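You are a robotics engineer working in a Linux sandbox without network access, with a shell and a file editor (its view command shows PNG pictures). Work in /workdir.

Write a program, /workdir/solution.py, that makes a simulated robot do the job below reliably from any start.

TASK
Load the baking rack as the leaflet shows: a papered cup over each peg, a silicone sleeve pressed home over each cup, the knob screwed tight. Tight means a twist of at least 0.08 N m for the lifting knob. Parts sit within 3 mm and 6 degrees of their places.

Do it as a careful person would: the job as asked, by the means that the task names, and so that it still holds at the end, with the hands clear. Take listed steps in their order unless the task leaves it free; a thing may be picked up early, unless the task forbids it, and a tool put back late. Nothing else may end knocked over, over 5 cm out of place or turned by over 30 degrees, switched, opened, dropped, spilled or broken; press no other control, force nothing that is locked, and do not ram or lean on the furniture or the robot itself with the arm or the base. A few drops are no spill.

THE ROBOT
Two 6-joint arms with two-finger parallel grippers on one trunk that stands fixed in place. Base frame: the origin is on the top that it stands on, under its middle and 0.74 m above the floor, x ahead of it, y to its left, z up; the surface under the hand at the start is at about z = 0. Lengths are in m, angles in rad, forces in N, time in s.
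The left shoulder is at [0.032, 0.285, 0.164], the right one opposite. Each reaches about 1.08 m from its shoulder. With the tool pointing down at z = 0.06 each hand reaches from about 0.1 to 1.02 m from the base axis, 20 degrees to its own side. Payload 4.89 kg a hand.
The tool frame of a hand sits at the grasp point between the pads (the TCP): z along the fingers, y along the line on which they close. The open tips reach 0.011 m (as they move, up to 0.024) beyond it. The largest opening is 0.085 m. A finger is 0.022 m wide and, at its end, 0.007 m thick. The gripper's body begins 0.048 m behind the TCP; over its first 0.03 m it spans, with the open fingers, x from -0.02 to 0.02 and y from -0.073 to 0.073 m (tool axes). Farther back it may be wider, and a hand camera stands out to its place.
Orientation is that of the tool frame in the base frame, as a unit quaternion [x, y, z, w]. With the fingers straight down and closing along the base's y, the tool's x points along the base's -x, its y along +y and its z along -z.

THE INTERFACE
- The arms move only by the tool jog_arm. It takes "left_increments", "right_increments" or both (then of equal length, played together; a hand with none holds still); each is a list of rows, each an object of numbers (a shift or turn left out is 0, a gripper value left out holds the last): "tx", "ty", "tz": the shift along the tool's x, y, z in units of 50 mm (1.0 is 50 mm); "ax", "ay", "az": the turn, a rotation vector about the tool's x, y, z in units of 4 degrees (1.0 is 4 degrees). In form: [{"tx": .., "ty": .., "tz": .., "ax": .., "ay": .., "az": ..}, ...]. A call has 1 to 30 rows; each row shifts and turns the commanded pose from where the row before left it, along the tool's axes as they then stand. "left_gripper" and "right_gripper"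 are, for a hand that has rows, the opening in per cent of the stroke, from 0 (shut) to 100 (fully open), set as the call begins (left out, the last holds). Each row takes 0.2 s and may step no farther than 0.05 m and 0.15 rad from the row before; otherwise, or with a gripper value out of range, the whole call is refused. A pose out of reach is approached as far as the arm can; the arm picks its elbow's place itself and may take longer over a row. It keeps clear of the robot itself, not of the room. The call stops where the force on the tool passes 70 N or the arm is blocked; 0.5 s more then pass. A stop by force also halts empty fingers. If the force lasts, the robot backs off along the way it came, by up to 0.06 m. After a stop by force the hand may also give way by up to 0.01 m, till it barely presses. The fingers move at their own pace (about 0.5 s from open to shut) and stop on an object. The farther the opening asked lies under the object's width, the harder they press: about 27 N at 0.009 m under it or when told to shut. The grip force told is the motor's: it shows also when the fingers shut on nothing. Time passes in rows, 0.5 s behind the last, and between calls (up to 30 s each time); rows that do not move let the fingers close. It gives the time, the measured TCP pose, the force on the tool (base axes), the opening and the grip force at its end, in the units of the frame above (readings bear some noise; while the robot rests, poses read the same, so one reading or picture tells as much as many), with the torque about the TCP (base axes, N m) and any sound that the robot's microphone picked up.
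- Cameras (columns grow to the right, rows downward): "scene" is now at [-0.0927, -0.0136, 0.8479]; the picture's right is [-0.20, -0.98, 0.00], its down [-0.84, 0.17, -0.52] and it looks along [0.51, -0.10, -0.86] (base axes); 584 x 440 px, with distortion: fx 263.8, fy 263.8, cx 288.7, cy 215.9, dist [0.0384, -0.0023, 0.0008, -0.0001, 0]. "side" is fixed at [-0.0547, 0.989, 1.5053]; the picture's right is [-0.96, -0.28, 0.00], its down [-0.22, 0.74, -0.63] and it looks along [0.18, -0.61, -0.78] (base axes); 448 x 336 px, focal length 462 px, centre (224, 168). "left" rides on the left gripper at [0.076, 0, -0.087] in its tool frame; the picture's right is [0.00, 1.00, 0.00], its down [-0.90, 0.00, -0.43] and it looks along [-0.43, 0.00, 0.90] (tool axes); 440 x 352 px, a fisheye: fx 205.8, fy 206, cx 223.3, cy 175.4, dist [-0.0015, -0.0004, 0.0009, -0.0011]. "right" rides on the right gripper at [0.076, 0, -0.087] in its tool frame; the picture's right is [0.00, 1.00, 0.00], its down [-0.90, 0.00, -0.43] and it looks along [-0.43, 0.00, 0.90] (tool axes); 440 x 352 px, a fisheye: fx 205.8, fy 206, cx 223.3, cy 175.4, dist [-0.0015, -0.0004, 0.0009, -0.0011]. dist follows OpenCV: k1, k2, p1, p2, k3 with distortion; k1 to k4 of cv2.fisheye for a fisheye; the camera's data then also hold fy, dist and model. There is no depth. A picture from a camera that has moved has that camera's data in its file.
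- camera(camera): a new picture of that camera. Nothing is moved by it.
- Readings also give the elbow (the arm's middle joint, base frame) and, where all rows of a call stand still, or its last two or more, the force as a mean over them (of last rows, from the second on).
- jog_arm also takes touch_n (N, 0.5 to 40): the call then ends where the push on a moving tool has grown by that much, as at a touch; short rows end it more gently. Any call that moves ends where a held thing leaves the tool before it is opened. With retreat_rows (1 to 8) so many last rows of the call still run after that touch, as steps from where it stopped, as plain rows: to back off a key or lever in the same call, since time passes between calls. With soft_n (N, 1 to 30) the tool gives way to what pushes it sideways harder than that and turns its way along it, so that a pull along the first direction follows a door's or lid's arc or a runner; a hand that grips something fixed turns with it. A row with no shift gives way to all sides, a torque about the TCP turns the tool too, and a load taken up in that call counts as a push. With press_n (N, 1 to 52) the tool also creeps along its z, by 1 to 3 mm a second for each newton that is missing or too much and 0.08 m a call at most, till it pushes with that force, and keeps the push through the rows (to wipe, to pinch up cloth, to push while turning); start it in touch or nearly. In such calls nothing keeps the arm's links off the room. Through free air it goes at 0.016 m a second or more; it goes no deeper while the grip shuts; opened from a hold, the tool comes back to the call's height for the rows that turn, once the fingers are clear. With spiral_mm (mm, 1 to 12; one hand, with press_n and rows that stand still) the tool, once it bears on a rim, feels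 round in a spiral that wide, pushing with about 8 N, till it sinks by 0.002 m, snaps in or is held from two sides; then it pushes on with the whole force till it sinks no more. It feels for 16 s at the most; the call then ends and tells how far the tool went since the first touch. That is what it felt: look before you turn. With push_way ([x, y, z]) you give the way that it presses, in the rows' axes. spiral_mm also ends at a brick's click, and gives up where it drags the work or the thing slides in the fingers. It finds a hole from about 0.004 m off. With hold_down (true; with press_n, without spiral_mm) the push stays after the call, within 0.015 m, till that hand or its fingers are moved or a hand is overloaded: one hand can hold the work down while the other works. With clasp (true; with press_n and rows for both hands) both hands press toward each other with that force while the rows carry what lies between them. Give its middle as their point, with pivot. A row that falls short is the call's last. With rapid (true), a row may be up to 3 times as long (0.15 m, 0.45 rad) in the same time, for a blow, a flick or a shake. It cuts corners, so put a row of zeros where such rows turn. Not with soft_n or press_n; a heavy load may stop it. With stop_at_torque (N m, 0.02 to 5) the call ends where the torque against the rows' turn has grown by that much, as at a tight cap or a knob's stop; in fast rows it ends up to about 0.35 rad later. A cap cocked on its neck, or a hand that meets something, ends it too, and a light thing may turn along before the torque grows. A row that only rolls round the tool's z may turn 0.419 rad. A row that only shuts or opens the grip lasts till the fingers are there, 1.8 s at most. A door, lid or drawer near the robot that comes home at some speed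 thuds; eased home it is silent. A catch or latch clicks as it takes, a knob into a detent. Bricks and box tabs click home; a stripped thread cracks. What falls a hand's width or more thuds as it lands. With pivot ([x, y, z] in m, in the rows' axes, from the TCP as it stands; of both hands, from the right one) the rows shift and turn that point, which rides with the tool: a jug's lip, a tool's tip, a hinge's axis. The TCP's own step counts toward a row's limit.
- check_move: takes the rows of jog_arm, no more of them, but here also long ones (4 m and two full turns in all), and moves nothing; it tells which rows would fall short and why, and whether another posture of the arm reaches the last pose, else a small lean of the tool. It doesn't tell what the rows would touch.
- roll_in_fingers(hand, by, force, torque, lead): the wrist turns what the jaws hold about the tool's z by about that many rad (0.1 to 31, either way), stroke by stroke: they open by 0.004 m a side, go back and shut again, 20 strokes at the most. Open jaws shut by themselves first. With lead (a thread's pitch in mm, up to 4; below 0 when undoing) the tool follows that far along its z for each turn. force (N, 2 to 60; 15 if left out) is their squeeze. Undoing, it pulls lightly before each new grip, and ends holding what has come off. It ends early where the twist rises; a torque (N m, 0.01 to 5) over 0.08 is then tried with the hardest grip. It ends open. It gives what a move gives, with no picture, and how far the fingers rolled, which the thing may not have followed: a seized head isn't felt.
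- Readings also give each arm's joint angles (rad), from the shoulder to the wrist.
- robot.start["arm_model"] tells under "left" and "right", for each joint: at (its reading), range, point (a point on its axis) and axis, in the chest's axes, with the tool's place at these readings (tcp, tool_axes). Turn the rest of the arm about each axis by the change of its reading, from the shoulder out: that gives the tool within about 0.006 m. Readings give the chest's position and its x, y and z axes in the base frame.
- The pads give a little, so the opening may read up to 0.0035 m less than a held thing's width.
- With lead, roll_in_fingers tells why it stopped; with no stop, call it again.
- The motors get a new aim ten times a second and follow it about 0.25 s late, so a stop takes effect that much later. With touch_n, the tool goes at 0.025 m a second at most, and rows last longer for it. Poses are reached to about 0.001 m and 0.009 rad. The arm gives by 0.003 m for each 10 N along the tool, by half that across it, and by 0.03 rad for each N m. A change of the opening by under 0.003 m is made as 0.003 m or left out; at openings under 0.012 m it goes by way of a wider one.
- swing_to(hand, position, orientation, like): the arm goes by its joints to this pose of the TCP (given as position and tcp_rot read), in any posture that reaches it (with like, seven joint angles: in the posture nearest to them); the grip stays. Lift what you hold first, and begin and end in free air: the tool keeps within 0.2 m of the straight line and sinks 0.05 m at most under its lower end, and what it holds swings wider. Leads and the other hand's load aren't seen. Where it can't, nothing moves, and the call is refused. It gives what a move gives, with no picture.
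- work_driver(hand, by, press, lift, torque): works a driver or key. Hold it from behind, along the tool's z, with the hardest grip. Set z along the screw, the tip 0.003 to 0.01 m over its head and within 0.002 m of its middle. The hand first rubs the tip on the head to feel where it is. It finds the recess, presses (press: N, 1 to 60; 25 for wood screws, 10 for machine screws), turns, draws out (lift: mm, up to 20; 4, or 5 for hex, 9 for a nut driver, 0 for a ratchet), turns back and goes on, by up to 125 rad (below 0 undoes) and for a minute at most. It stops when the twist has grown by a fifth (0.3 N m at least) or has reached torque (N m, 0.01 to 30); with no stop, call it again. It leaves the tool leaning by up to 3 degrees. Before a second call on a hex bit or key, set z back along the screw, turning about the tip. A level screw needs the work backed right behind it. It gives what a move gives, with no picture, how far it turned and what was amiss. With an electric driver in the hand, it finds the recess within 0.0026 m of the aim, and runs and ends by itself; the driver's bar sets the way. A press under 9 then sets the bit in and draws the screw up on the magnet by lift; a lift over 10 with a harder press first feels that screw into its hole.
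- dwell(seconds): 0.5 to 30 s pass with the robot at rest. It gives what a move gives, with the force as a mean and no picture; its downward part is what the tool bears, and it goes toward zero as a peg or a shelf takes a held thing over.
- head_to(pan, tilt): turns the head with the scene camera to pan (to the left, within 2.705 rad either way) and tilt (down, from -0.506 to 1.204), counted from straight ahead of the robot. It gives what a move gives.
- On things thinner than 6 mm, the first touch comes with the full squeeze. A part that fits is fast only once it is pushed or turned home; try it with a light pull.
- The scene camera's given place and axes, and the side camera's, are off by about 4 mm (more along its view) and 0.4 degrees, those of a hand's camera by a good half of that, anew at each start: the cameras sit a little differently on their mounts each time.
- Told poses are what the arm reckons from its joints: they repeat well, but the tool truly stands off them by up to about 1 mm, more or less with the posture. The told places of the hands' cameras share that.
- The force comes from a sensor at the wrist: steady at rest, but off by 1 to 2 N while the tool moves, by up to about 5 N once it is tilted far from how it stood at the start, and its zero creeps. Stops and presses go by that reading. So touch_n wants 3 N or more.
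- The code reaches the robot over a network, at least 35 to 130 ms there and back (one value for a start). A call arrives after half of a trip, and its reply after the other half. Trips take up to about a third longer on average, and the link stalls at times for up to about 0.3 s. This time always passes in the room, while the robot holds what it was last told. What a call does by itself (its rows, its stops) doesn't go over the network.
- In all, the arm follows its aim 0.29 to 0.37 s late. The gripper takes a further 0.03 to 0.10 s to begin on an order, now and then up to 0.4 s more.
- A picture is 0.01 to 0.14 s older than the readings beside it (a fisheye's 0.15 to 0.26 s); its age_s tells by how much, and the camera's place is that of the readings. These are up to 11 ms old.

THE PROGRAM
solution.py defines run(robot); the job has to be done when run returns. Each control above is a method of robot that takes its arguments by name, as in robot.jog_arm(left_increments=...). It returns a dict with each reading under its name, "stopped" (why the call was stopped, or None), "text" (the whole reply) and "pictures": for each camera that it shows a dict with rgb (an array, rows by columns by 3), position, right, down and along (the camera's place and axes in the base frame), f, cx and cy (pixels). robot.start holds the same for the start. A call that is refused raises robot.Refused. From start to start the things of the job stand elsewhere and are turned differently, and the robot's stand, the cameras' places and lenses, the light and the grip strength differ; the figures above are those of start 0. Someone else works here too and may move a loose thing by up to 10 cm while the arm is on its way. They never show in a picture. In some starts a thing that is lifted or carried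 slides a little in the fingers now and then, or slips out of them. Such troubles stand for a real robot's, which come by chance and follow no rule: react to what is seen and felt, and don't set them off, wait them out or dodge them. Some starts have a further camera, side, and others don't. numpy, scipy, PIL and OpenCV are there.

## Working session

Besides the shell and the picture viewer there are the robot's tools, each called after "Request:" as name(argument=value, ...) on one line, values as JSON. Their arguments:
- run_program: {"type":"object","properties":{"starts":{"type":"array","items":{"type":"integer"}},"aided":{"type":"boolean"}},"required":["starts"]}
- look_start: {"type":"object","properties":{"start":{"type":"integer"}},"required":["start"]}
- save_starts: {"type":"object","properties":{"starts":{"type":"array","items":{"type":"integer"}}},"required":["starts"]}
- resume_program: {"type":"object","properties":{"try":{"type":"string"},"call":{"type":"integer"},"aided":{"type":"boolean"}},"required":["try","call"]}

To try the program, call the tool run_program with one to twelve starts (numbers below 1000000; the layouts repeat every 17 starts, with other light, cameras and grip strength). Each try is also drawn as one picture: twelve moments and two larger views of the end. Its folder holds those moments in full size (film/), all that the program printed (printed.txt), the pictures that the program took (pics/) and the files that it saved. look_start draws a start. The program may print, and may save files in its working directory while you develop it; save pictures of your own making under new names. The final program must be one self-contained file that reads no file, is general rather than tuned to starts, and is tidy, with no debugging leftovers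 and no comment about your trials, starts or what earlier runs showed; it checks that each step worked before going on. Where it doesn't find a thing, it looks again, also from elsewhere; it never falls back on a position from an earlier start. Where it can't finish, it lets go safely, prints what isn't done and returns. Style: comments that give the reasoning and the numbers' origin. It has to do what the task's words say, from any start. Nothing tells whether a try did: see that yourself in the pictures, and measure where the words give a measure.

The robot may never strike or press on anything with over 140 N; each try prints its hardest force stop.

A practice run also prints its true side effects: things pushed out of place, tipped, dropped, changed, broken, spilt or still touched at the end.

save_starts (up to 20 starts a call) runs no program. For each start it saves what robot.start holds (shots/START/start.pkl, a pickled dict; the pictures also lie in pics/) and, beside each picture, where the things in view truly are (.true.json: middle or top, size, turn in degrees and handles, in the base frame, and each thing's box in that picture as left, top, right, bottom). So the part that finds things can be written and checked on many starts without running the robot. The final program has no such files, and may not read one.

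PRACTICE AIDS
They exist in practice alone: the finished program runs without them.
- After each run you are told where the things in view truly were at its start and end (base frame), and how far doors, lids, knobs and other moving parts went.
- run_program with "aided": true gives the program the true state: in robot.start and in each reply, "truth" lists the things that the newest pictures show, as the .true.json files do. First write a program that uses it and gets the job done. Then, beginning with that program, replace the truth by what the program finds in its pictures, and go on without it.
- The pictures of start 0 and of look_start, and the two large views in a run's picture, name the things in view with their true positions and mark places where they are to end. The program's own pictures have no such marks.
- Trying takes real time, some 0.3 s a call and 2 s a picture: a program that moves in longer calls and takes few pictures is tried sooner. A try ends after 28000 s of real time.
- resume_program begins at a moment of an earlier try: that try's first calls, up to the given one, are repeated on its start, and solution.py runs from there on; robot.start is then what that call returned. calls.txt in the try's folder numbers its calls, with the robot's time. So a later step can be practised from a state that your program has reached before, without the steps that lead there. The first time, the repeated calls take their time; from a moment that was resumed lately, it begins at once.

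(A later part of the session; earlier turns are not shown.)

```bash
cd /workdir && cat src/70_job.py
```

```text
# ------------------------------------------------------------------ the job

# Where the left hand looks over the top from (x, y, z, turn in degrees); the right one does the mirror
# image. The first two show all of it; the others are added when something has not been found.
LOOKOUTS = [(0.34, 0.33, 0.30, 0), (0.30, 0.10, 0.28, 0), (0.33, 0.16, 0.24, 150), (0.33, 0.36, 0.22, 70),
            (0.36, 0.25, 0.20, -70), (0.46, 0.38, 0.33, 0), (0.25, 0.06, 0.20, -120)]
# How a held part may have slid (m) or turned (rad), along and about the tool's axes.
# The knob is too short for a picture to tell its tilt; it straightens itself on the stud.
IN_HAND = {CUP: np.array([0.003, 0.0003, 0.004, 0.01, 0.1, 1e-6]), SLEEVE: np.array([0.003, 0.002, 0.004, 0.05, 0.1, 0.05]),
           KNOB: np.array([0.003, 0.0003, 0.004, 1e-6, 1e-6, 1e-6])}
SEATED = 0.6  # see seated()
TOUCH = 4.0  # N; the sensor is off by 1 to 2 N on the move
# Offsets (m, along the tool's x and y) at which the knob's hole is felt for; it takes the stud from 2 mm off.
# The jaws centre the knob along y, so the first one is meant to miss and gives the height of a miss.
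PROBES = np.array([(0, 4.5), (0, 0), (2, 0), (-2, 0), (0, -2), (0, 2), (4, 0), (-4, 0), (2, -2), (-2, -2), (2, 2), (-2, 2)]) / 1000
TIGHT = 0.25  # N m; 0.08 is asked for, but the reading wavers by 0.1 in a grip. The pads slip at about 0.6.
SNUG_ROOM = 0.7  # rad of the wrist's roll that a stroke leaves over for tightening
TRIES = 14  # mishaps that are made good before giving up


class Job:
    def __init__(self, robot):
        self.robot, self.scene = robot, Scene()
        self.arms = Arms(robot, self.scene)
        self.planner = Planner(self.arms, self.scene)
        self.cameras = {hand: Camera() for hand in HANDS}
        self.home = [False] * 4  # for each peg, whether its sleeve has snapped home
        self.tight = False

    # ---- looking

    def look(self, hand):
        self.arms.rest()  # the picture is up to 0.26 s old, and the arm runs 0.37 s late
        picture = self.robot.camera(camera=hand)["pictures"][hand]
        return View(picture, self.cameras[hand], robot_shapes({h: (self.arms.tool(h), self.arms.opening(h)) for h in HANDS}))

    def look_round(self, hand, lookouts):
        views = []
        for x, y, z, angle in lookouts:
            side = 1 if hand == "left" else -1
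            at = pose([x, side * y, z], turn(UP, side * np.radians(angle)) @ DOWN)
            if self.arms.clearance(hand, at[None], STROKE, other_at=PARK[OTHER[hand]])[0] > 0:
                self.arms.travel(hand, at, STROKE)
                views.append(self.look(hand))
        return views

    def look_at_rack(self, hand):
        """Three close views of the rack from different sides."""
        target, seen_from, views = self.scene.rack[:3, 3] + 0.065 * UP, [self.arms.tool(hand)], []
        for _ in range(3):
            at = self.planner.viewpoint(hand, target, STROKE, seen_from)
            if at is not None:
                self.arms.travel(hand, at, STROKE)
                seen_from.append(at)
            views.append(self.look(hand))
        return views

    def get_bearings(self):
        """Finds the board, the leaflet and the rack, calibrates the cameras and finds the parts."""
        scene, views = self.scene, {}
        for hand in sorted(HANDS, key=lambda h: -abs(self.arms.tool(h)[1, 3])):  # the outer one makes room first
            self.arms.travel(hand, PARK[hand], STROKE)
        for hand in HANDS:
            views[hand] = self.look_round(hand, LOOKOUTS[:2])
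            for lookout in LOOKOUTS[2:] + [None]:
                scene.board, scene.leaflet = find_board(views[hand]), find_leaflet(views[hand])
                if scene.board is not None and scene.leaflet is not None and find_rack(views[hand], scene):
                    break
                if lookout is None:
                    raise Trouble("the board, the leaflet or the rack is not to be seen")
                views[hand] += self.look_round(hand, [lookout])
            views[hand] += self.look_at_rack(hand)  # the rack's known shape shows how the camera sits on the hand
            if not fit_rack(views[hand], scene, (5, 4, 3, 2, 1.5, 1.5), calibrate=True):
                raise Trouble("the rack was not where it had been seen")
        views = views["left"] + views["right"]
        scene.board, scene.leaflet = (frame if better is None else better for frame, better in
                                      ((scene.board, find_board(views)), (scene.leaflet, find_leaflet(views))))
        scene.loose = find_parts(views, scene, self.missing())
        log("parts", scene.loose)

    def missing(self):
        """How many parts of each kind are not on the rack yet."""
        loads = self.scene.loads
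        return {CUP: loads.count(PEG), SLEEVE: 4 - loads.count(SLEEVE), KNOB: loads.count(STUD)}

    def survey(self):
        """Looks over the top anew; while parts are missing, also closely at the rack and from further places."""
        views, scene = [], self.scene
        for lookouts in (LOOKOUTS[:2], [], LOOKOUTS[2:4], LOOKOUTS[4:]):
            for hand in (self.busy_hand(), OTHER[self.busy_hand()]):
                views += self.look_round(hand, lookouts)
            if not fit_rack(views, scene) and not find_rack(views, scene):
                continue
            if not lookouts:
                views += self.read_rack()
            scene.loose = find_parts(views, scene, self.missing())
            log("parts", scene.loose)
            if len(scene.loose) == sum(self.missing().values()):
                return

    def read_rack(self):
        """Looks what is on each seat, since a part that slipped may have fallen into its place."""
        scene, views = self.scene, self.look_at_rack(self.busy_hand())
        fit_rack(views, scene)
        for seat, part in enumerate(scene.rack_parts()[:POST_SEAT + 1]):
            kinds = (STUD, KNOB) if seat == POST_SEAT else (PEG, CUP, SLEEVE)
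            shares = [seated(views, scene, seat, kind, 0.004 if kind is KNOB else 0.001)[0] for kind in kinds]
            log("seat", seat, shares)
            if max(shares) > SEATED:
                scene.loads[seat] = kinds[np.argmax(shares)]
        return views

    # ---- taking and putting

    def approach(self, part, plan):
        """Looks at a part closely from two sides, the second time from right before the grip, and plans anew."""
        scene, seen = self.scene, []
        for _ in range(4):
            hand, before = plan.hand, backed(plan.pick, STAND_OFF)
            seen = [(h, tool, view) for h, tool, view in seen if h == hand and gap(tool, before)[1] > 0.6][-1:]
            aside = None if seen else self.planner.viewpoint(hand, part.middle, plan.grip.opening, [before])
            for at in [before] if aside is None else [aside, before]:
                self.arms.travel(hand, at, plan.grip.opening)
                seen.append((hand, at, self.look(hand)))
            views = [view for _, _, view in seen]
            found, score = Sighting(views, scene, part.kind).best_at(part.middle)
            still_there, judged = Sighting(views[-1:], scene, part.kind).contrast(found)
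            log("close", found, score, still_there, judged)
            if score < SEEN or (judged[0] > 0.3 and still_there[0] < 0.3):
                scene.empty.append(part)
                raise Trouble(f"the {part.kind.name} is not where it was seen")
            part.foot, part.axis = found.foot, found.axis
            plan = self.planner.plan(part)
            if plan is None:
                raise Trouble(f"there is no way to take the {part.kind.name} as it lies")
            distance, angle = gap(self.arms.tool(hand), backed(plan.pick, STAND_OFF))
            if plan.hand == hand and distance < 0.04 and angle < 0.6:
                return plan
        self.arms.travel(plan.hand, backed(plan.pick, STAND_OFF), plan.grip.opening)
        return plan

    def close_on(self, hand, grip, at):
        """Goes in along the tool, feeling the way, and shuts; backs out if the part is not there as planned."""
        arms = self.arms
        arms.straight(hand, backed(at, 0.045), grip.opening)
        stopped = arms.straight(hand, at, step=0.005, touch_n=TOUCH + 1)
        try:
            if not stopped or gap(arms.tool(hand), at)[0] > 0.003:
                arms.check_arrival(hand, at, stopped)
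            arms.grip(hand, 0.0)
            log("grip", hand, grip.kind.name, np.degrees(grip.pitch), arms.opening(hand), stopped)
            if not 0.6 * grip.width < arms.opening(hand) < grip.width + (0.03 if grip.kind is SLEEVE and not grip.fits else 0.008):
                raise Trouble(f"the fingers shut to {1000 * arms.opening(hand):.0f} mm on the {grip.kind.name}")
        except (Trouble, self.robot.Refused):
            self.let_go(hand, grip.opening)
            raise

    def let_go(self, hand, opening):
        self.arms.held[hand] = None
        self.arms.grip(hand, opening)
        self.arms.straight(hand, backed(self.arms.tool(hand), STAND_OFF))

    def hover(self, hand, grip, place, seat):
        """Holds the part over its goal and looks how it lies in the fingers now, and where the rack is.
        Gives the tool's pose for putting it there."""
        arms, scene = self.arms, self.scene
        goal, rise = arms.held[hand].moved(place), 0.04 if seat is None else scene.loads[seat].height + 0.02
        arms.travel(hand, shifted(place, rise * UP))
        view, tool = self.look(hand), arms.tool(hand)
        part = self.in_hand(view, grip, arms.held[hand].moved(tool), tool)
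        arms.held[hand] = part.moved(np.linalg.inv(tool))
        if seat is not None:
            if not fit_rack([view], scene, hidden_by=[part]):
                arms.straight(hand, shifted(tool, 0.1 * UP))
                find_rack([view, self.look(hand)], scene)
                raise Trouble("the rack is not where it was seen")
            goal = Part(grip.kind, scene.rack_parts()[seat].foot, UP)
        place = aligned(tool, arms.held[hand], goal)
        arms.straight(hand, shifted(place, rise * UP))
        return place

    @staticmethod
    def in_hand(view, grip, part, tool):
        """The held part as the picture shows it; it may have slid by 2 cm. One picture tells a cup's or the knob's
        place to about 2 mm and 4 degrees only, which is worse than the grip does, so there a lesser change is ignored."""
        if grip.kind is SLEEVE and not grip.fits:  # squashed, a sleeve has no shape to go by
            return part
        fits = []
        for slide in (0.0, 0.007, -0.007, 0.014, 0.021):
            guess = part.moved(pose(-slide * UP, np.eye(3)))
            motion, found = fit([view], edges_of([guess]), pose(guess.middle, tool[:3, :3]), IN_HAND[grip.kind], (8, 6, 4, 3, 2, 2))
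            fits.append((found - 0.1 * bool(slide), guess.moved(motion)))
        found, seen = max(fits, key=lambda result: result[0])
        slid = np.linalg.norm(seen.foot - part.foot) > 0.0035 or angle_between(seen.axis, part.axis) > np.radians(6)
        log("held", found, (seen.foot - part.foot) @ tool[:3, :3], np.degrees(angle_between(seen.axis, part.axis)), part)
        return seen if found > 0.4 and (slid or grip.kind is SLEEVE) else part

    def lower(self, hand, place, beyond=0.005):
        """Lowers the tool until it feels a touch; gives how far over the pose that was, or None for no touch."""
        arms, lowest, stopped = self.arms, shifted(place, -beyond * UP), None
        if arms.tool(hand)[2, 3] > place[2, 3] + 0.012:
            stopped = arms.straight(hand, shifted(place, 0.008 * UP), step=0.004, touch_n=TOUCH)
        stopped = stopped or arms.straight(hand, lowest, step=0.0012, touch_n=TOUCH)
        log("lower", arms.tool(hand)[2, 3] - place[2, 3], bool(stopped), arms.state[hand + "_contact_force"])
        if stopped:
            return arms.tool(hand)[2, 3] - place[2, 3]
        arms.check_arrival(hand, lowest, None)
        return None

    def set_down(self, hand, grip, place):
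        place = self.hover(hand, grip, place, None)
        self.lower(hand, place, beyond=0.008)
        part = self.arms.held[hand].moved(self.arms.tool(hand))
        self.let_go(hand, grip.opening)
        self.scene.loose.append(part)

    def move_part(self, part, plan):
        """Takes a loose part and puts it on the rack, or where it can be taken better."""
        plan, arms = self.approach(part, plan), self.arms
        hand, grip = plan.hand, plan.grip
        log("plan", hand, np.degrees(grip.pitch), plan.seat)
        self.close_on(hand, grip, plan.pick)
        self.scene.loose.remove(part)
        arms.held[hand] = grip.held
        try:
            arms.straight(hand, shifted(plan.pick, 0.04 * UP), step=0.01)
            if plan.seat is None:
                self.set_down(hand, grip, plan.place)
            else:
                {CUP: self.fit_cup, SLEEVE: self.fit_sleeve, KNOB: self.fit_knob}[part.kind](plan)
        except (Trouble, self.robot.Refused):
            self.put_aside(hand, grip)
            raise

    def put_aside(self, hand, grip):
        """Sets down what a hand still holds: on the board, or else on whatever is under it."""
        arms = self.arms
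        if arms.held[hand] is None:
            return
        part = arms.held[hand].moved(arms.tool(hand))
        way = self.planner.to_board(hand, grip, part) or self.planner.to_board(hand, grip, part, any_spot=True)
        try:
            if way:
                self.set_down(hand, grip, way[1])
        finally:
            if arms.held[hand] is not None:
                self.lower(hand, shifted(arms.tool(hand), -arms.held[hand].moved(arms.tool(hand)).middle[2] * UP))
                self.let_go(hand, grip.opening)

    # ---- the leaflet's steps

    def confirm(self, hand, seat, kind, rise=0.001):
        """Looks whether a part sits at its seat, and where the rack is now; gives the part as seen."""
        scene, views = self.scene, [self.look(hand)]
        before, scene.loads[seat] = scene.loads[seat], kind
        for again in (True, False):
            found, part = seated(views, scene, seat, kind, rise) if fit_rack(views, scene) else (0.0, None)
            log("confirm", found, part)
            if found > SEATED:
                return part
            views += self.look_at_rack(hand) if again else []
        scene.loads[seat] = before
        raise Trouble(f"the {kind.name} is not to be seen in its place")

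    def fit_cup(self, plan):
        hand = plan.hand
        place = self.hover(hand, plan.grip, plan.place, plan.seat)
        over = self.lower(hand, place)
        if over is not None and over > 0.012:  # lower than that, the peg is well inside and guides it home
            self.arms.straight(hand, shifted(place, 0.05 * UP))
            raise Trouble(f"the cup stuck {1000 * over:.0f} mm over its seat")
        self.let_go(hand, plan.grip.opening)
        self.confirm(hand, plan.seat, CUP)

    def fit_sleeve(self, plan):
        """Lowers the sleeve until the finger inside it meets the cup's top; from there it drops by itself."""
        hand, arms = plan.hand, self.arms
        place = self.hover(hand, plan.grip, plan.place, plan.seat)
        tips = place[2, 3] - fingertip(plan.grip.width)
        over = self.lower(hand, shifted(place, (PLATE_TOP + CUP.height - tips) * UP))
        if over is None or over > 0.008:
            arms.straight(hand, shifted(place, 0.075 * UP))
            raise Trouble("the sleeve did not go over the cup as it should")
        self.let_go(hand, 0.018)
        self.scene.loads[plan.seat] = SLEEVE

    def take_seated(self, seat, grip, rise):
        """Brings a hand over a part on the rack and makes sure of the part. Gives the hand and its pose for the grip."""
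        part = self.scene.rack_parts()[seat]
        ways = [(cost + (hand != self.busy_hand()), hand, at) for hand in HANDS for cost, at in self.planner.picks(hand, part, grip)[:1]]
        if not ways:
            raise Trouble(f"no room to grip the {part.kind.name} on the rack")
        _, hand, at = min(ways, key=lambda way: way[0])
        self.arms.travel(hand, backed(at, STAND_OFF), grip.opening)
        self.confirm(hand, seat, part.kind, rise)
        return hand, shifted(at, self.scene.rack_parts()[seat].foot - part.foot)

    def press_sleeve(self, seat):
        arms = self.arms
        hand, at = self.take_seated(seat, SLEEVE_PRESS, 0.004)
        arms.travel(hand, backed(at, STAND_OFF), SLEEVE_PRESS.opening)
        arms.heard = ""
        self.close_on(hand, SLEEVE_PRESS, at)
        for force in (22, 32):  # it snaps home at 12 to 18 N; one that bears 32 N in silence was home already
            if "snap" not in arms.heard:
                arms.jog(hand, [{}] * 8, press_n=force)
                log("press", force, arms.heard, arms.tool(hand)[2, 3] - at[2, 3], arms.state[hand + "_contact_force"])
        pressed = "snap" in arms.heard or arms.state[hand + "_contact_force"][2] > 26
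        self.let_go(hand, SLEEVE_PRESS.opening)
        if not pressed:
            raise Trouble("a sleeve could not be pressed home")
        self.confirm(hand, seat, SLEEVE)
        self.home[seat] = True

    def busy_hand(self):
        return max(HANDS, key=lambda hand: gap(self.arms.tool(hand), PARK[hand])[0])

    def fit_knob(self, plan):
        """Feels for the stud, which lets the knob sink 3 mm lower than a miss does, and starts the thread."""
        hand, arms = plan.hand, self.arms
        start, sweep = self.planner.sweep(hand, plan.place)
        place = self.hover(hand, plan.grip, start, plan.seat)
        if angle_between(place[:3, 2], -UP) > 0.02 or np.linalg.norm(place[:2, 3] - self.scene.rack[:2, 3]) > 0.002:
            raise Trouble("the knob has slid in the fingers")
        misses = []
        for offset in PROBES:
            at = shifted(place, place[:3, :2] @ offset + 0.006 * UP)  # where the thread begins
            arms.straight(hand, shifted(at, 0.010 * UP))
            over = self.lower(hand, at)
            if over is not None and misses and over < np.median(misses) - 0.0017:
                break
            misses += [] if over is None else [over]
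            arms.straight(hand, shifted(arms.tool(hand), 0.006 * UP))
        else:
            raise Trouble("the knob's hole did not find the stud")
        arms.held[hand] = None
        self.scene.loads[POST_SEAT] = KNOB
        self.stroke(hand, sweep)
        self.let_go(hand, plan.grip.opening)

    def stroke(self, hand, angle):
        """Turns the knob clockwise, pressing so that the thread takes and the rack stays; True if it met a twist."""
        stopped = self.arms.jog(hand, roll_rows(angle, 0.19), press_n=12, stop_at_torque=0.1)
        log("stroke", angle, bool(stopped), self.arms.state[hand + "_torque"], self.arms.state[hand + "_contact_force"], self.arms.tool(hand)[:3, 3])
        return bool(stopped)

    def snug(self, hand, zero):
        """Turns on by 2 degrees at a time until the wrist holds the twist wanted. The stop of a stroke
        will not do for that: the wrist swings back from it and loosens the knob by some 13 degrees."""
        for _ in range(int(SNUG_ROOM / np.radians(2))):
            self.arms.jog(hand, [{"az": 0.5}], press_n=12)
            log("snug", self.arms.state[hand + "_torque"], self.arms.state[hand + "_joint angles"][6], self.arms.heard.strip())
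            if self.arms.state[hand + "_torque"][2] - zero > TIGHT:
                return True
        return False

    def screw_knob(self):
        arms = self.arms
        hand, at = self.take_seated(POST_SEAT, KNOB_TURN, 0.004)
        at, sweep = self.planner.sweep(hand, at)
        arms.travel(hand, backed(at, STAND_OFF), KNOB_TURN.opening)
        zero = arms.state[hand + "_torque"][2]
        self.close_on(hand, KNOB_TURN, at)
        for _ in range(int(60 / (sweep - SNUG_ROOM))):  # the thread takes about 37 rad
            tight = self.stroke(hand, sweep - SNUG_ROOM) and self.snug(hand, zero)
            arms.grip(hand, KNOB_TURN.opening)
            if tight:
                break
            rolled = MIRROR[hand][1] * (joints_for(hand, arms.tool(hand))[0] - joints_for(hand, at)[0])[5]
            arms.jog(hand, roll_rows(-rolled, 0.4))
            arms.straight(hand, at)  # pressing has left the tool lower
            arms.grip(hand, 0.0)
        self.let_go(hand, KNOB_TURN.opening)
        knob = self.confirm(hand, POST_SEAT, KNOB, 0.004)
        log("knob", knob.foot[2] - POST_TOP, truths(self, hand))
        if not tight or knob.foot[2] > POST_TOP + 0.003:
            raise Trouble("the knob did not screw down")
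        self.tight = True

    # ---- all of it

    def undone(self):
        cups, sleeves = self.scene.loads.count(PEG), self.home.count(False)
        steps = {f"{cups} of the cups not on a peg": cups, f"{sleeves} of the sleeves not pressed home": sleeves, "the knob not screwed tight": not self.tight}
        return [step for step, left in steps.items() if left]

    def next_step(self):
        scene = self.scene
        for seat in range(4):
            if scene.loads[seat] is SLEEVE and not self.home[seat]:
                return self.press_sleeve(seat)
        if scene.loads == [SLEEVE] * 4 + [KNOB]:
            return self.screw_knob()
        kind = next(kind for kind, count in self.missing().items() if count)
        parts = [part for part in scene.loose if part.kind is kind]
        # Upright ones near the rack go first, which makes room for the awkward ones.
        for part in sorted(parts, key=lambda part: np.linalg.norm(part.middle - scene.rack[:3, 3]) + part.tilt):
            plan = self.planner.plan(part)
            if plan is not None:
                return self.move_part(part, plan)
        raise Trouble(f"no loose {kind.name} is {'within reach' if parts else 'to be seen'}")

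    def work(self):
        """Does step after step; after any mishap it first looks where everything is now."""
        look = self.get_bearings
        for _ in range(TRIES):
            try:
                look()
                look = self.survey
                while self.undone():
                    self.next_step()
                return
            except (Trouble, self.robot.Refused) as trouble:
                print(f"Mishap: {trouble}.")

    def withdraw(self):
        for hand in (self.busy_hand(), OTHER[self.busy_hand()]):
            try:
                self.arms.travel(hand, PARK[hand], STROKE)
            except (Trouble, self.robot.Refused) as trouble:
                print(f"Could not park: {trouble}.")


def run(robot):
    job = Job(robot)
    job.work()
    job.withdraw()
    print("Not done: " + "; ".join(job.undone()) + "." if job.undone() else "The rack is loaded.")
```

```bash
cd /workdir && cat src/30_arm.py src/50_motion.py
```

```text
# ------------------------------------------------------------------ the arms

HANDS = ("left", "right")
OTHER = {"left": "right", "right": "left"}
STROKE = 0.085  # largest opening

# From robot.start["arm_model"], for the right arm; the left one is its mirror image.
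SHOULDER = np.array([0.06, -0.42, 0.164])
UPPER_ARM, FOREARM, WRIST_OFFSET, WRIST_LINK, HAND_LENGTH = 0.425, 0.392, 0.134, 0.100, 0.242
MIRROR = {"right": np.ones(3), "left": np.array([1.0, -1.0, 1.0])}
# The joints' ranges less a margin (the fixed third joint left out). The wrist's bend is
# also kept 0.35 rad from straight, where the arm is singular.
JOINT_LOW = np.array([-2.8, -1.55, 0.25, -1.05, 0.35, -2.9])
JOINT_HIGH = np.array([2.8, 1.85, 2.78, 4.65, 2.79, 2.9])
HAND_CAMERA = np.array([0.076, 0.0, -0.087])  # in the tool frame


def fingertip(opening):
    """How far the tips reach beyond the TCP: they ride on 57.5 mm links, 0.011 m when open."""
    return np.sqrt(0.0575**2 - (opening / 2 - 0.0055) ** 2) - 0.033


def arm_plane(heading):
    c, s, zero = np.cos(heading), np.sin(heading), np.zeros_like(heading)
    return np.stack([c, s, zero], -1), np.stack([-s, c, zero], -1)


def joints_for(hand, poses):
    """Joint angles, elbow up, for the pose(s), and whether they are within reach."""
    tcp, x, z = (poses[..., :3, k] * MIRROR[hand] for k in (3, 0, 2))
    wrist = tcp - HAND_LENGTH * z - SHOULDER
    radius = np.maximum(np.hypot(wrist[..., 0], wrist[..., 1]), 1e-6)
    heading = np.arctan2(wrist[..., 1], wrist[..., 0]) - np.arcsin(np.minimum(WRIST_OFFSET / radius, 1))
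    ahead, inward = arm_plane(heading)
    link = unit(np.cross(z, inward))
    out, high = dot(wrist - WRIST_LINK * link, ahead), (wrist - WRIST_LINK * link)[..., 2]
    cos_elbow = (out**2 + high**2 - UPPER_ARM**2 - FOREARM**2) / (2 * UPPER_ARM * FOREARM)
    elbow = np.arccos(np.clip(cos_elbow, -1, 1))
    shoulder = np.arctan2(out, high) - np.arctan2(FOREARM * np.sin(elbow), UPPER_ARM + FOREARM * np.cos(elbow))
    pitch = shoulder + elbow - np.arctan2(-link[..., 2], dot(link, ahead))
    bend = np.arccos(np.clip(dot(z, inward), -1, 1))
    roll = np.arctan2(dot(np.cross(-link, x), z), dot(-link, x))
    q = np.stack([heading, shoulder, elbow, pitch, bend, roll], -1)
    return q, (radius > WRIST_OFFSET + 0.015) & np.all((q > JOINT_LOW) & (q < JOINT_HIGH), -1)


def skeleton(hand, q):
    """The tool pose(s) for joint angles, and balls (middles, radii) that fill the arm's links."""
    ahead, inward = arm_plane(q[..., 0])
    shoulder, elbow, pitch, bend, roll = (q[..., k, None] for k in range(1, 6))
    root = SHOULDER + 0 * ahead
    knee = root + UPPER_ARM * (ahead * np.sin(shoulder) + UP * np.cos(shoulder))
    end = knee + FOREARM * (ahead * np.sin(shoulder + elbow) + UP * np.cos(shoulder + elbow))
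    link = ahead * np.cos(shoulder + elbow - pitch) - UP * np.sin(shoulder + elbow - pitch)
    z = inward * np.cos(bend) + np.cross(inward, link) * np.sin(bend)
    x = -link * np.cos(roll) - np.cross(z, link) * np.sin(roll)
    wrist = end + WRIST_OFFSET * inward + WRIST_LINK * link
    side = WRIST_OFFSET * inward
    links = [  # from, to, balls, radius: the housings and tubes as the cameras show them
        (root - 0.13 * UP, root + 0.02 * UP, 4, 0.07),
        (root + 0.04 * inward, root + 0.158 * inward, 4, 0.06),
        (root + side, knee + side, 9, 0.052),
        (knee + 0.03 * inward, knee + 0.147 * inward, 3, 0.057),
        (knee, end, 9, 0.042),
        (end - 0.013 * inward, end + side, 4, 0.042),
        (end + side + 0.04 * link, wrist + 0.01 * link, 2, 0.042),
        (wrist - 0.02 * z, wrist + 0.07 * z, 3, 0.042),
    ]
    middles = np.stack([a + t * (b - a) for a, b, n, _ in links for t in np.linspace(0, 1, n)], -2)
    radii = np.concatenate([np.full(n, r) for _, _, n, r in links])
    x, z, tcp = (v * MIRROR[hand] for v in (x, z, wrist + HAND_LENGTH * z))
    return pose(tcp, np.stack([x, np.cross(z, x), z], -1)), middles * MIRROR[hand], radii


TRUNK_BALLS = 17  # of skeleton(): base, shoulder and upper arm, which the same arm's hand can meet
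WRIST_BALLS = 9  # of skeleton(): the last ones, from the forearm's end on


def gripper_balls(opening):
    """Balls (middles in the tool frame, radii) that fill the gripper and its camera."""
    half, tip = opening / 2, fingertip(opening)
    balls = [(0, 0, -0.135, 0.040), (0, 0, -0.105, 0.040), (0.045, 0, -0.11, 0.020), (0.080, 0, -0.10, 0.024)]
    for s in (-1, 1):
        balls += [(0, s * 0.018, -0.068, 0.022),
                  (0, s * (0.052 + 0.15 * half), tip - 0.090, 0.015),
                  (0, s * (0.034 + 0.55 * half), tip - 0.069, 0.017),
                  (0, s * (half + 0.016), tip - 0.047, 0.016)]
        for x in (-1, 1):
            balls += [(x * 0.005, s * (half + 0.006), tip - 0.022, 0.007),
                      (x * 0.008, s * (half + 0.0035), tip - 0.003, 0.0037)]
    balls = np.array(balls)
    return balls[:, :3], balls[:, 3]


# The head's stand: a foot under the robot's middle and a pole that leans back to the scene camera.
STAND = (np.linspace([0.025, 0.0, 0.03], [-0.10, 0.0, 0.80], 16), np.linspace(0.06, 0.035, 16))


def robot_balls(hand, q, opening):
    """All balls of one arm with its gripper, for one posture."""
    tool, middles, radii = skeleton(hand, q)
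    fingers, finger_radii = gripper_balls(opening)
    return np.vstack([middles, carry(tool, fingers)]), np.r_[radii, finger_radii]


def ball_distance(middles, radii, others, other_radii):
    """Least distance between two sets of balls."""
    squared = (dot(middles, middles)[..., :, None] + dot(others, others)[..., None, :]
               - 2 * middles @ np.swapaxes(others, -1, -2))
    return (np.sqrt(np.maximum(squared, 0)) - radii[:, None] - other_radii).min((-1, -2))


def robot_shapes(hands):
    """Sets of balls whose hulls hide the robot in a picture; hands gives each hand's pose and opening."""
    shapes = [(STAND[0][k:k + 2], STAND[1][k:k + 2]) for k in range(len(STAND[1]) - 1)]
    for hand, (tool, opening) in hands.items():
        _, middles, radii = skeleton(hand, joints_for(hand, tool)[0])
        shapes += [(middles[k:k + 1], 1.2 * radii[k:k + 1]) for k in range(len(radii))]
        middles, radii = gripper_balls(opening)
        groups = [np.r_[0, 1, 4, 12], np.r_[4:8], np.r_[7:12], np.r_[12:16], np.r_[15:20]]  # body, then links and tip of each finger
        shapes += [(carry(tool, middles[group]), 1.15 * radii[group]) for group in groups]
    return shapes


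# ------------------------------------------------------------------ moving

class Trouble(Exception):
    """A step did not work; the message says what was seen or felt."""


ROW_STEP, ROW_TURN = 0.035, 0.14  # a row's largest step here; the robot allows 0.05 m and 0.15 rad
# The robot keeps clear of itself by stopping short; these gaps between the balls of skeleton() avoid that.
OWN_ARM_GAP, OTHER_ARM_GAP, STAND_GAP = 0.022, 0.045, 0.010
GROUND_BONUS = 0.003  # the ground's height is known that much better than where things stand
FREE_AIR = 0.012  # clearance wanted on the way, beyond the margins
PADDING = 0.005  # of the model round the arm; it is used up only where there is no other way
CRUISE_HEIGHTS = (0.0, 0.12, 0.16, 0.20, 0.25, 0.30, 0.36)  # low ones first: what slips should not fall far
PARK = {"left": pose([0.56, 0.33, 0.35]), "right": pose([0.56, -0.30, 0.35])}


def rows_along(path):
    """The rows of jog_arm (in 50 mm and 4 degrees) that lead from each pose to the next."""
    steps = np.linalg.inv(path[:-1]) @ path[1:]
    values = np.c_[steps[:, :3, 3] / 0.05, Rotation.from_matrix(steps[:, :3, :3]).as_rotvec() / np.radians(4)]
    return [dict(zip(("tx", "ty", "tz", "ax", "ay", "az"), map(float, row))) for row in values]


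def roll_rows(angle, step):
    """Rows that roll the tool about its own axis, by no more than that step each."""
    count = int(abs(angle) / step) + 1
    return [{"az": float(angle / count / np.radians(4))}] * count


def swing(hand, a, b):
    """Poses from a to b, a row apart, with the joints turning evenly."""
    (qa, qb), _ = joints_for(hand, np.array([a, b]))
    fine = skeleton(hand, np.linspace(qa, qb, 200))[0]
    distance = np.linalg.norm(np.diff(fine[:, :3, 3], axis=0), axis=1)
    angle = Rotation.from_matrix(np.swapaxes(fine[:-1, :3, :3], 1, 2) @ fine[1:, :3, :3]).magnitude()
    effort = np.r_[0, np.cumsum(np.maximum(distance / ROW_STEP, angle / ROW_TURN))]
    t = np.interp(np.linspace(0, effort[-1], int(effort[-1]) + 2), effort, np.linspace(0, 1, 200))
    return skeleton(hand, qa + t[:, None] * (qb - qa))[0]


def ways(hand, start, goal):
    """The stops of ways up, across and down: direct ones, then by the middle of the top, then by chance postures."""
    def raised(end, height):
        return shifted(end, max(0.0, height - end[2, 3]) * UP)

    for between in ([], [pose([0.36, 0.15 if hand == "left" else -0.15, 0.28])]):
        for height in CRUISE_HEIGHTS:
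            yield [raised(start, height), *between, raised(goal, height)]
    chance = np.random.default_rng(0)
    (qa, qb), _ = joints_for(hand, np.array([start, goal]))
    for _ in range(300):
        q = np.clip(qa + chance.random() * (qb - qa) + chance.normal(0, 0.35, 6), JOINT_LOW + 0.01, JOINT_HIGH - 0.01)
        yield [raised(start, chance.uniform(0.05, 0.2)), skeleton(hand, q)[0], raised(goal, chance.uniform(0.05, 0.2))]


class Arms:
    """Moves the arms clear of the scene and of each other."""

    def __init__(self, robot, scene):
        self.robot, self.scene = robot, scene
        self.state = dict(robot.start)
        self.held = dict.fromkeys(HANDS)  # the part in each hand, in the tool's frame
        self.heard = ""
        self.shunned = {hand: [] for hand in HANDS}  # poses that the arm did not get to

    def tool(self, hand):
        return pose(self.state[hand + "_position"], Rotation.from_quat(self.state[hand + "_tcp_rot"]).as_matrix())

    def opening(self, hand):
        return self.state[hand + "_opening"]

    def balls(self, hand, at=None):
        return robot_balls(hand, joints_for(hand, self.tool(hand) if at is None else at)[0], self.opening(hand))

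    def clearance(self, hand, poses, opening, but=None, held=None, other_at=None):
        """Room to spare (m, below 0 for none) at each pose, with the other hand where it is or at other_at."""
        q, reached = joints_for(hand, poses)
        out = np.full(len(poses), -1.0)
        if not reached.any():
            return out
        tool, arm, arm_radii = skeleton(hand, q[reached])
        local, gripper_radii = gripper_balls(opening)
        gripper = carry(tool, local)
        outer, radii = np.concatenate([arm[:, TRUNK_BALLS:], gripper], 1), np.r_[arm_radii[TRUNK_BALLS:], gripper_radii]
        front = slice(-WRIST_BALLS - len(local), None)
        padded = 1.2 * radii  # the larger a ball, the rougher it is as a model
        room = [(np.minimum(self.scene.ground_distance(outer) + GROUND_BONUS, self.scene.thing_distance(outer, but)) - padded).min(1),
                ball_distance(outer[:, front], radii[front], arm[:, :TRUNK_BALLS], arm_radii[:TRUNK_BALLS]) - OWN_ARM_GAP,
                ball_distance(outer, radii, *self.balls(OTHER[hand], other_at)) - OTHER_ARM_GAP,
                ball_distance(outer, radii, *STAND) - STAND_GAP]
        if held is not None:
            rims = np.array(held.kind.rims)
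            middles = carry(tool, held.foot + rims[:, :1] * held.axis)
            room.append((self.scene.thing_distance(middles, but) - rims[:, 1]).min(1))
            room.append((self.scene.ground_distance(middles) - rims[:, 1]).min(1))
        out[reached] = np.min(room, axis=0)
        for shunned in self.shunned[hand]:
            near = np.linalg.norm(poses[:, :3, 3] - shunned[:3, 3], axis=1) < 0.03
            out[near & (np.abs(poses[:, :3, :3] - shunned[:3, :3]).max((1, 2)) < 0.3)] = -1.0
        return out

    def route(self, hand, start, goal, opening, other_at=None):
        """The lowest way with room to spare, else the roomiest; None if none is clear."""
        def room(poses):
            return self.clearance(hand, poses, opening, held=self.held[hand], other_at=other_at).min()

        at_ends = max(room(np.array([start, goal])), -0.1) - 0.002
        most, best = min(-PADDING, at_ends), None
        for count, stops in enumerate(ways(hand, start, goal)):
            legs = [line(start, stops[0], ROW_STEP), *(swing(hand, a, b) for a, b in zip(stops, stops[1:])), line(stops[-1], goal, ROW_STEP)]
            legs = [leg[1:] for leg in legs if max(gap(leg[0], leg[-1])) > 1e-4]
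            path = np.concatenate([start[None]] + (legs or [goal[None]]))
            spare = room(path)
            if spare > most:
                most, best = spare, path
            if most >= min(FREE_AIR if count < 2 * len(CRUISE_HEIGHTS) else 0.0, at_ends) and best is not None:
                break
        return best

    def jog(self, hand, rows, opening=None, **options):
        """One call of jog_arm; gives why it stopped, or None."""
        options[hand + "_increments"] = rows
        if opening is not None:
            options[hand + "_gripper"] = float(np.clip(100 * opening / STROKE, 0, 100))
        reply = self.robot.jog_arm(**options)
        self.state.update(reply)
        self.heard += " " + str(reply.get("heard", ""))
        if self.held[hand] is not None and "left the tool" in (reply["stopped"] or ""):
            name, self.held[hand] = self.held[hand].kind.name, None
            raise Trouble(f"the {name} slipped out of the {hand} hand")
        return reply["stopped"]

    def follow(self, hand, path, opening=None, **options):
        rows = rows_along(path)
        for first in range(0, len(rows), 30):
            stopped = self.jog(hand, rows[first:first + 30], opening, **options)
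            if stopped:
                return stopped
        return None

    def grip(self, hand, opening):
        self.jog(hand, [{}], opening)

    def rest(self, seconds=0.5):
        self.state.update(self.robot.dwell(seconds=seconds))

    def straight(self, hand, goal, opening=None, step=0.02, **options):
        return self.follow(hand, line(self.tool(hand), goal, step, ROW_TURN), opening, **options)

    def check_arrival(self, hand, goal, stopped):
        distance, angle = gap(self.tool(hand), goal)
        if distance > 0.006 or angle > 0.04:
            log("short", hand, self.tool(hand)[:3].T, goal[:3, 3], self.opening(hand))
            self.shunned[hand].append(goal)
            raise Trouble(f"the {hand} hand ended {1000 * distance:.0f} mm from its goal ({stopped})")

    def travel(self, hand, goal, opening=None):
        """Takes a hand to a pose through free air, having parked the other one."""
        other = OTHER[hand]
        if goal is not PARK[hand] and gap(self.tool(other), PARK[other])[0] > 0.01:
            self.travel(other, PARK[other])
        path = self.route(hand, self.tool(hand), goal, max(self.opening(hand), opening or 0))
        if path is None:
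            self.shunned[hand].append(goal)
            raise Trouble(f"no clear way for the {hand} hand")
        self.check_arrival(hand, goal, self.follow(hand, path, opening))
```

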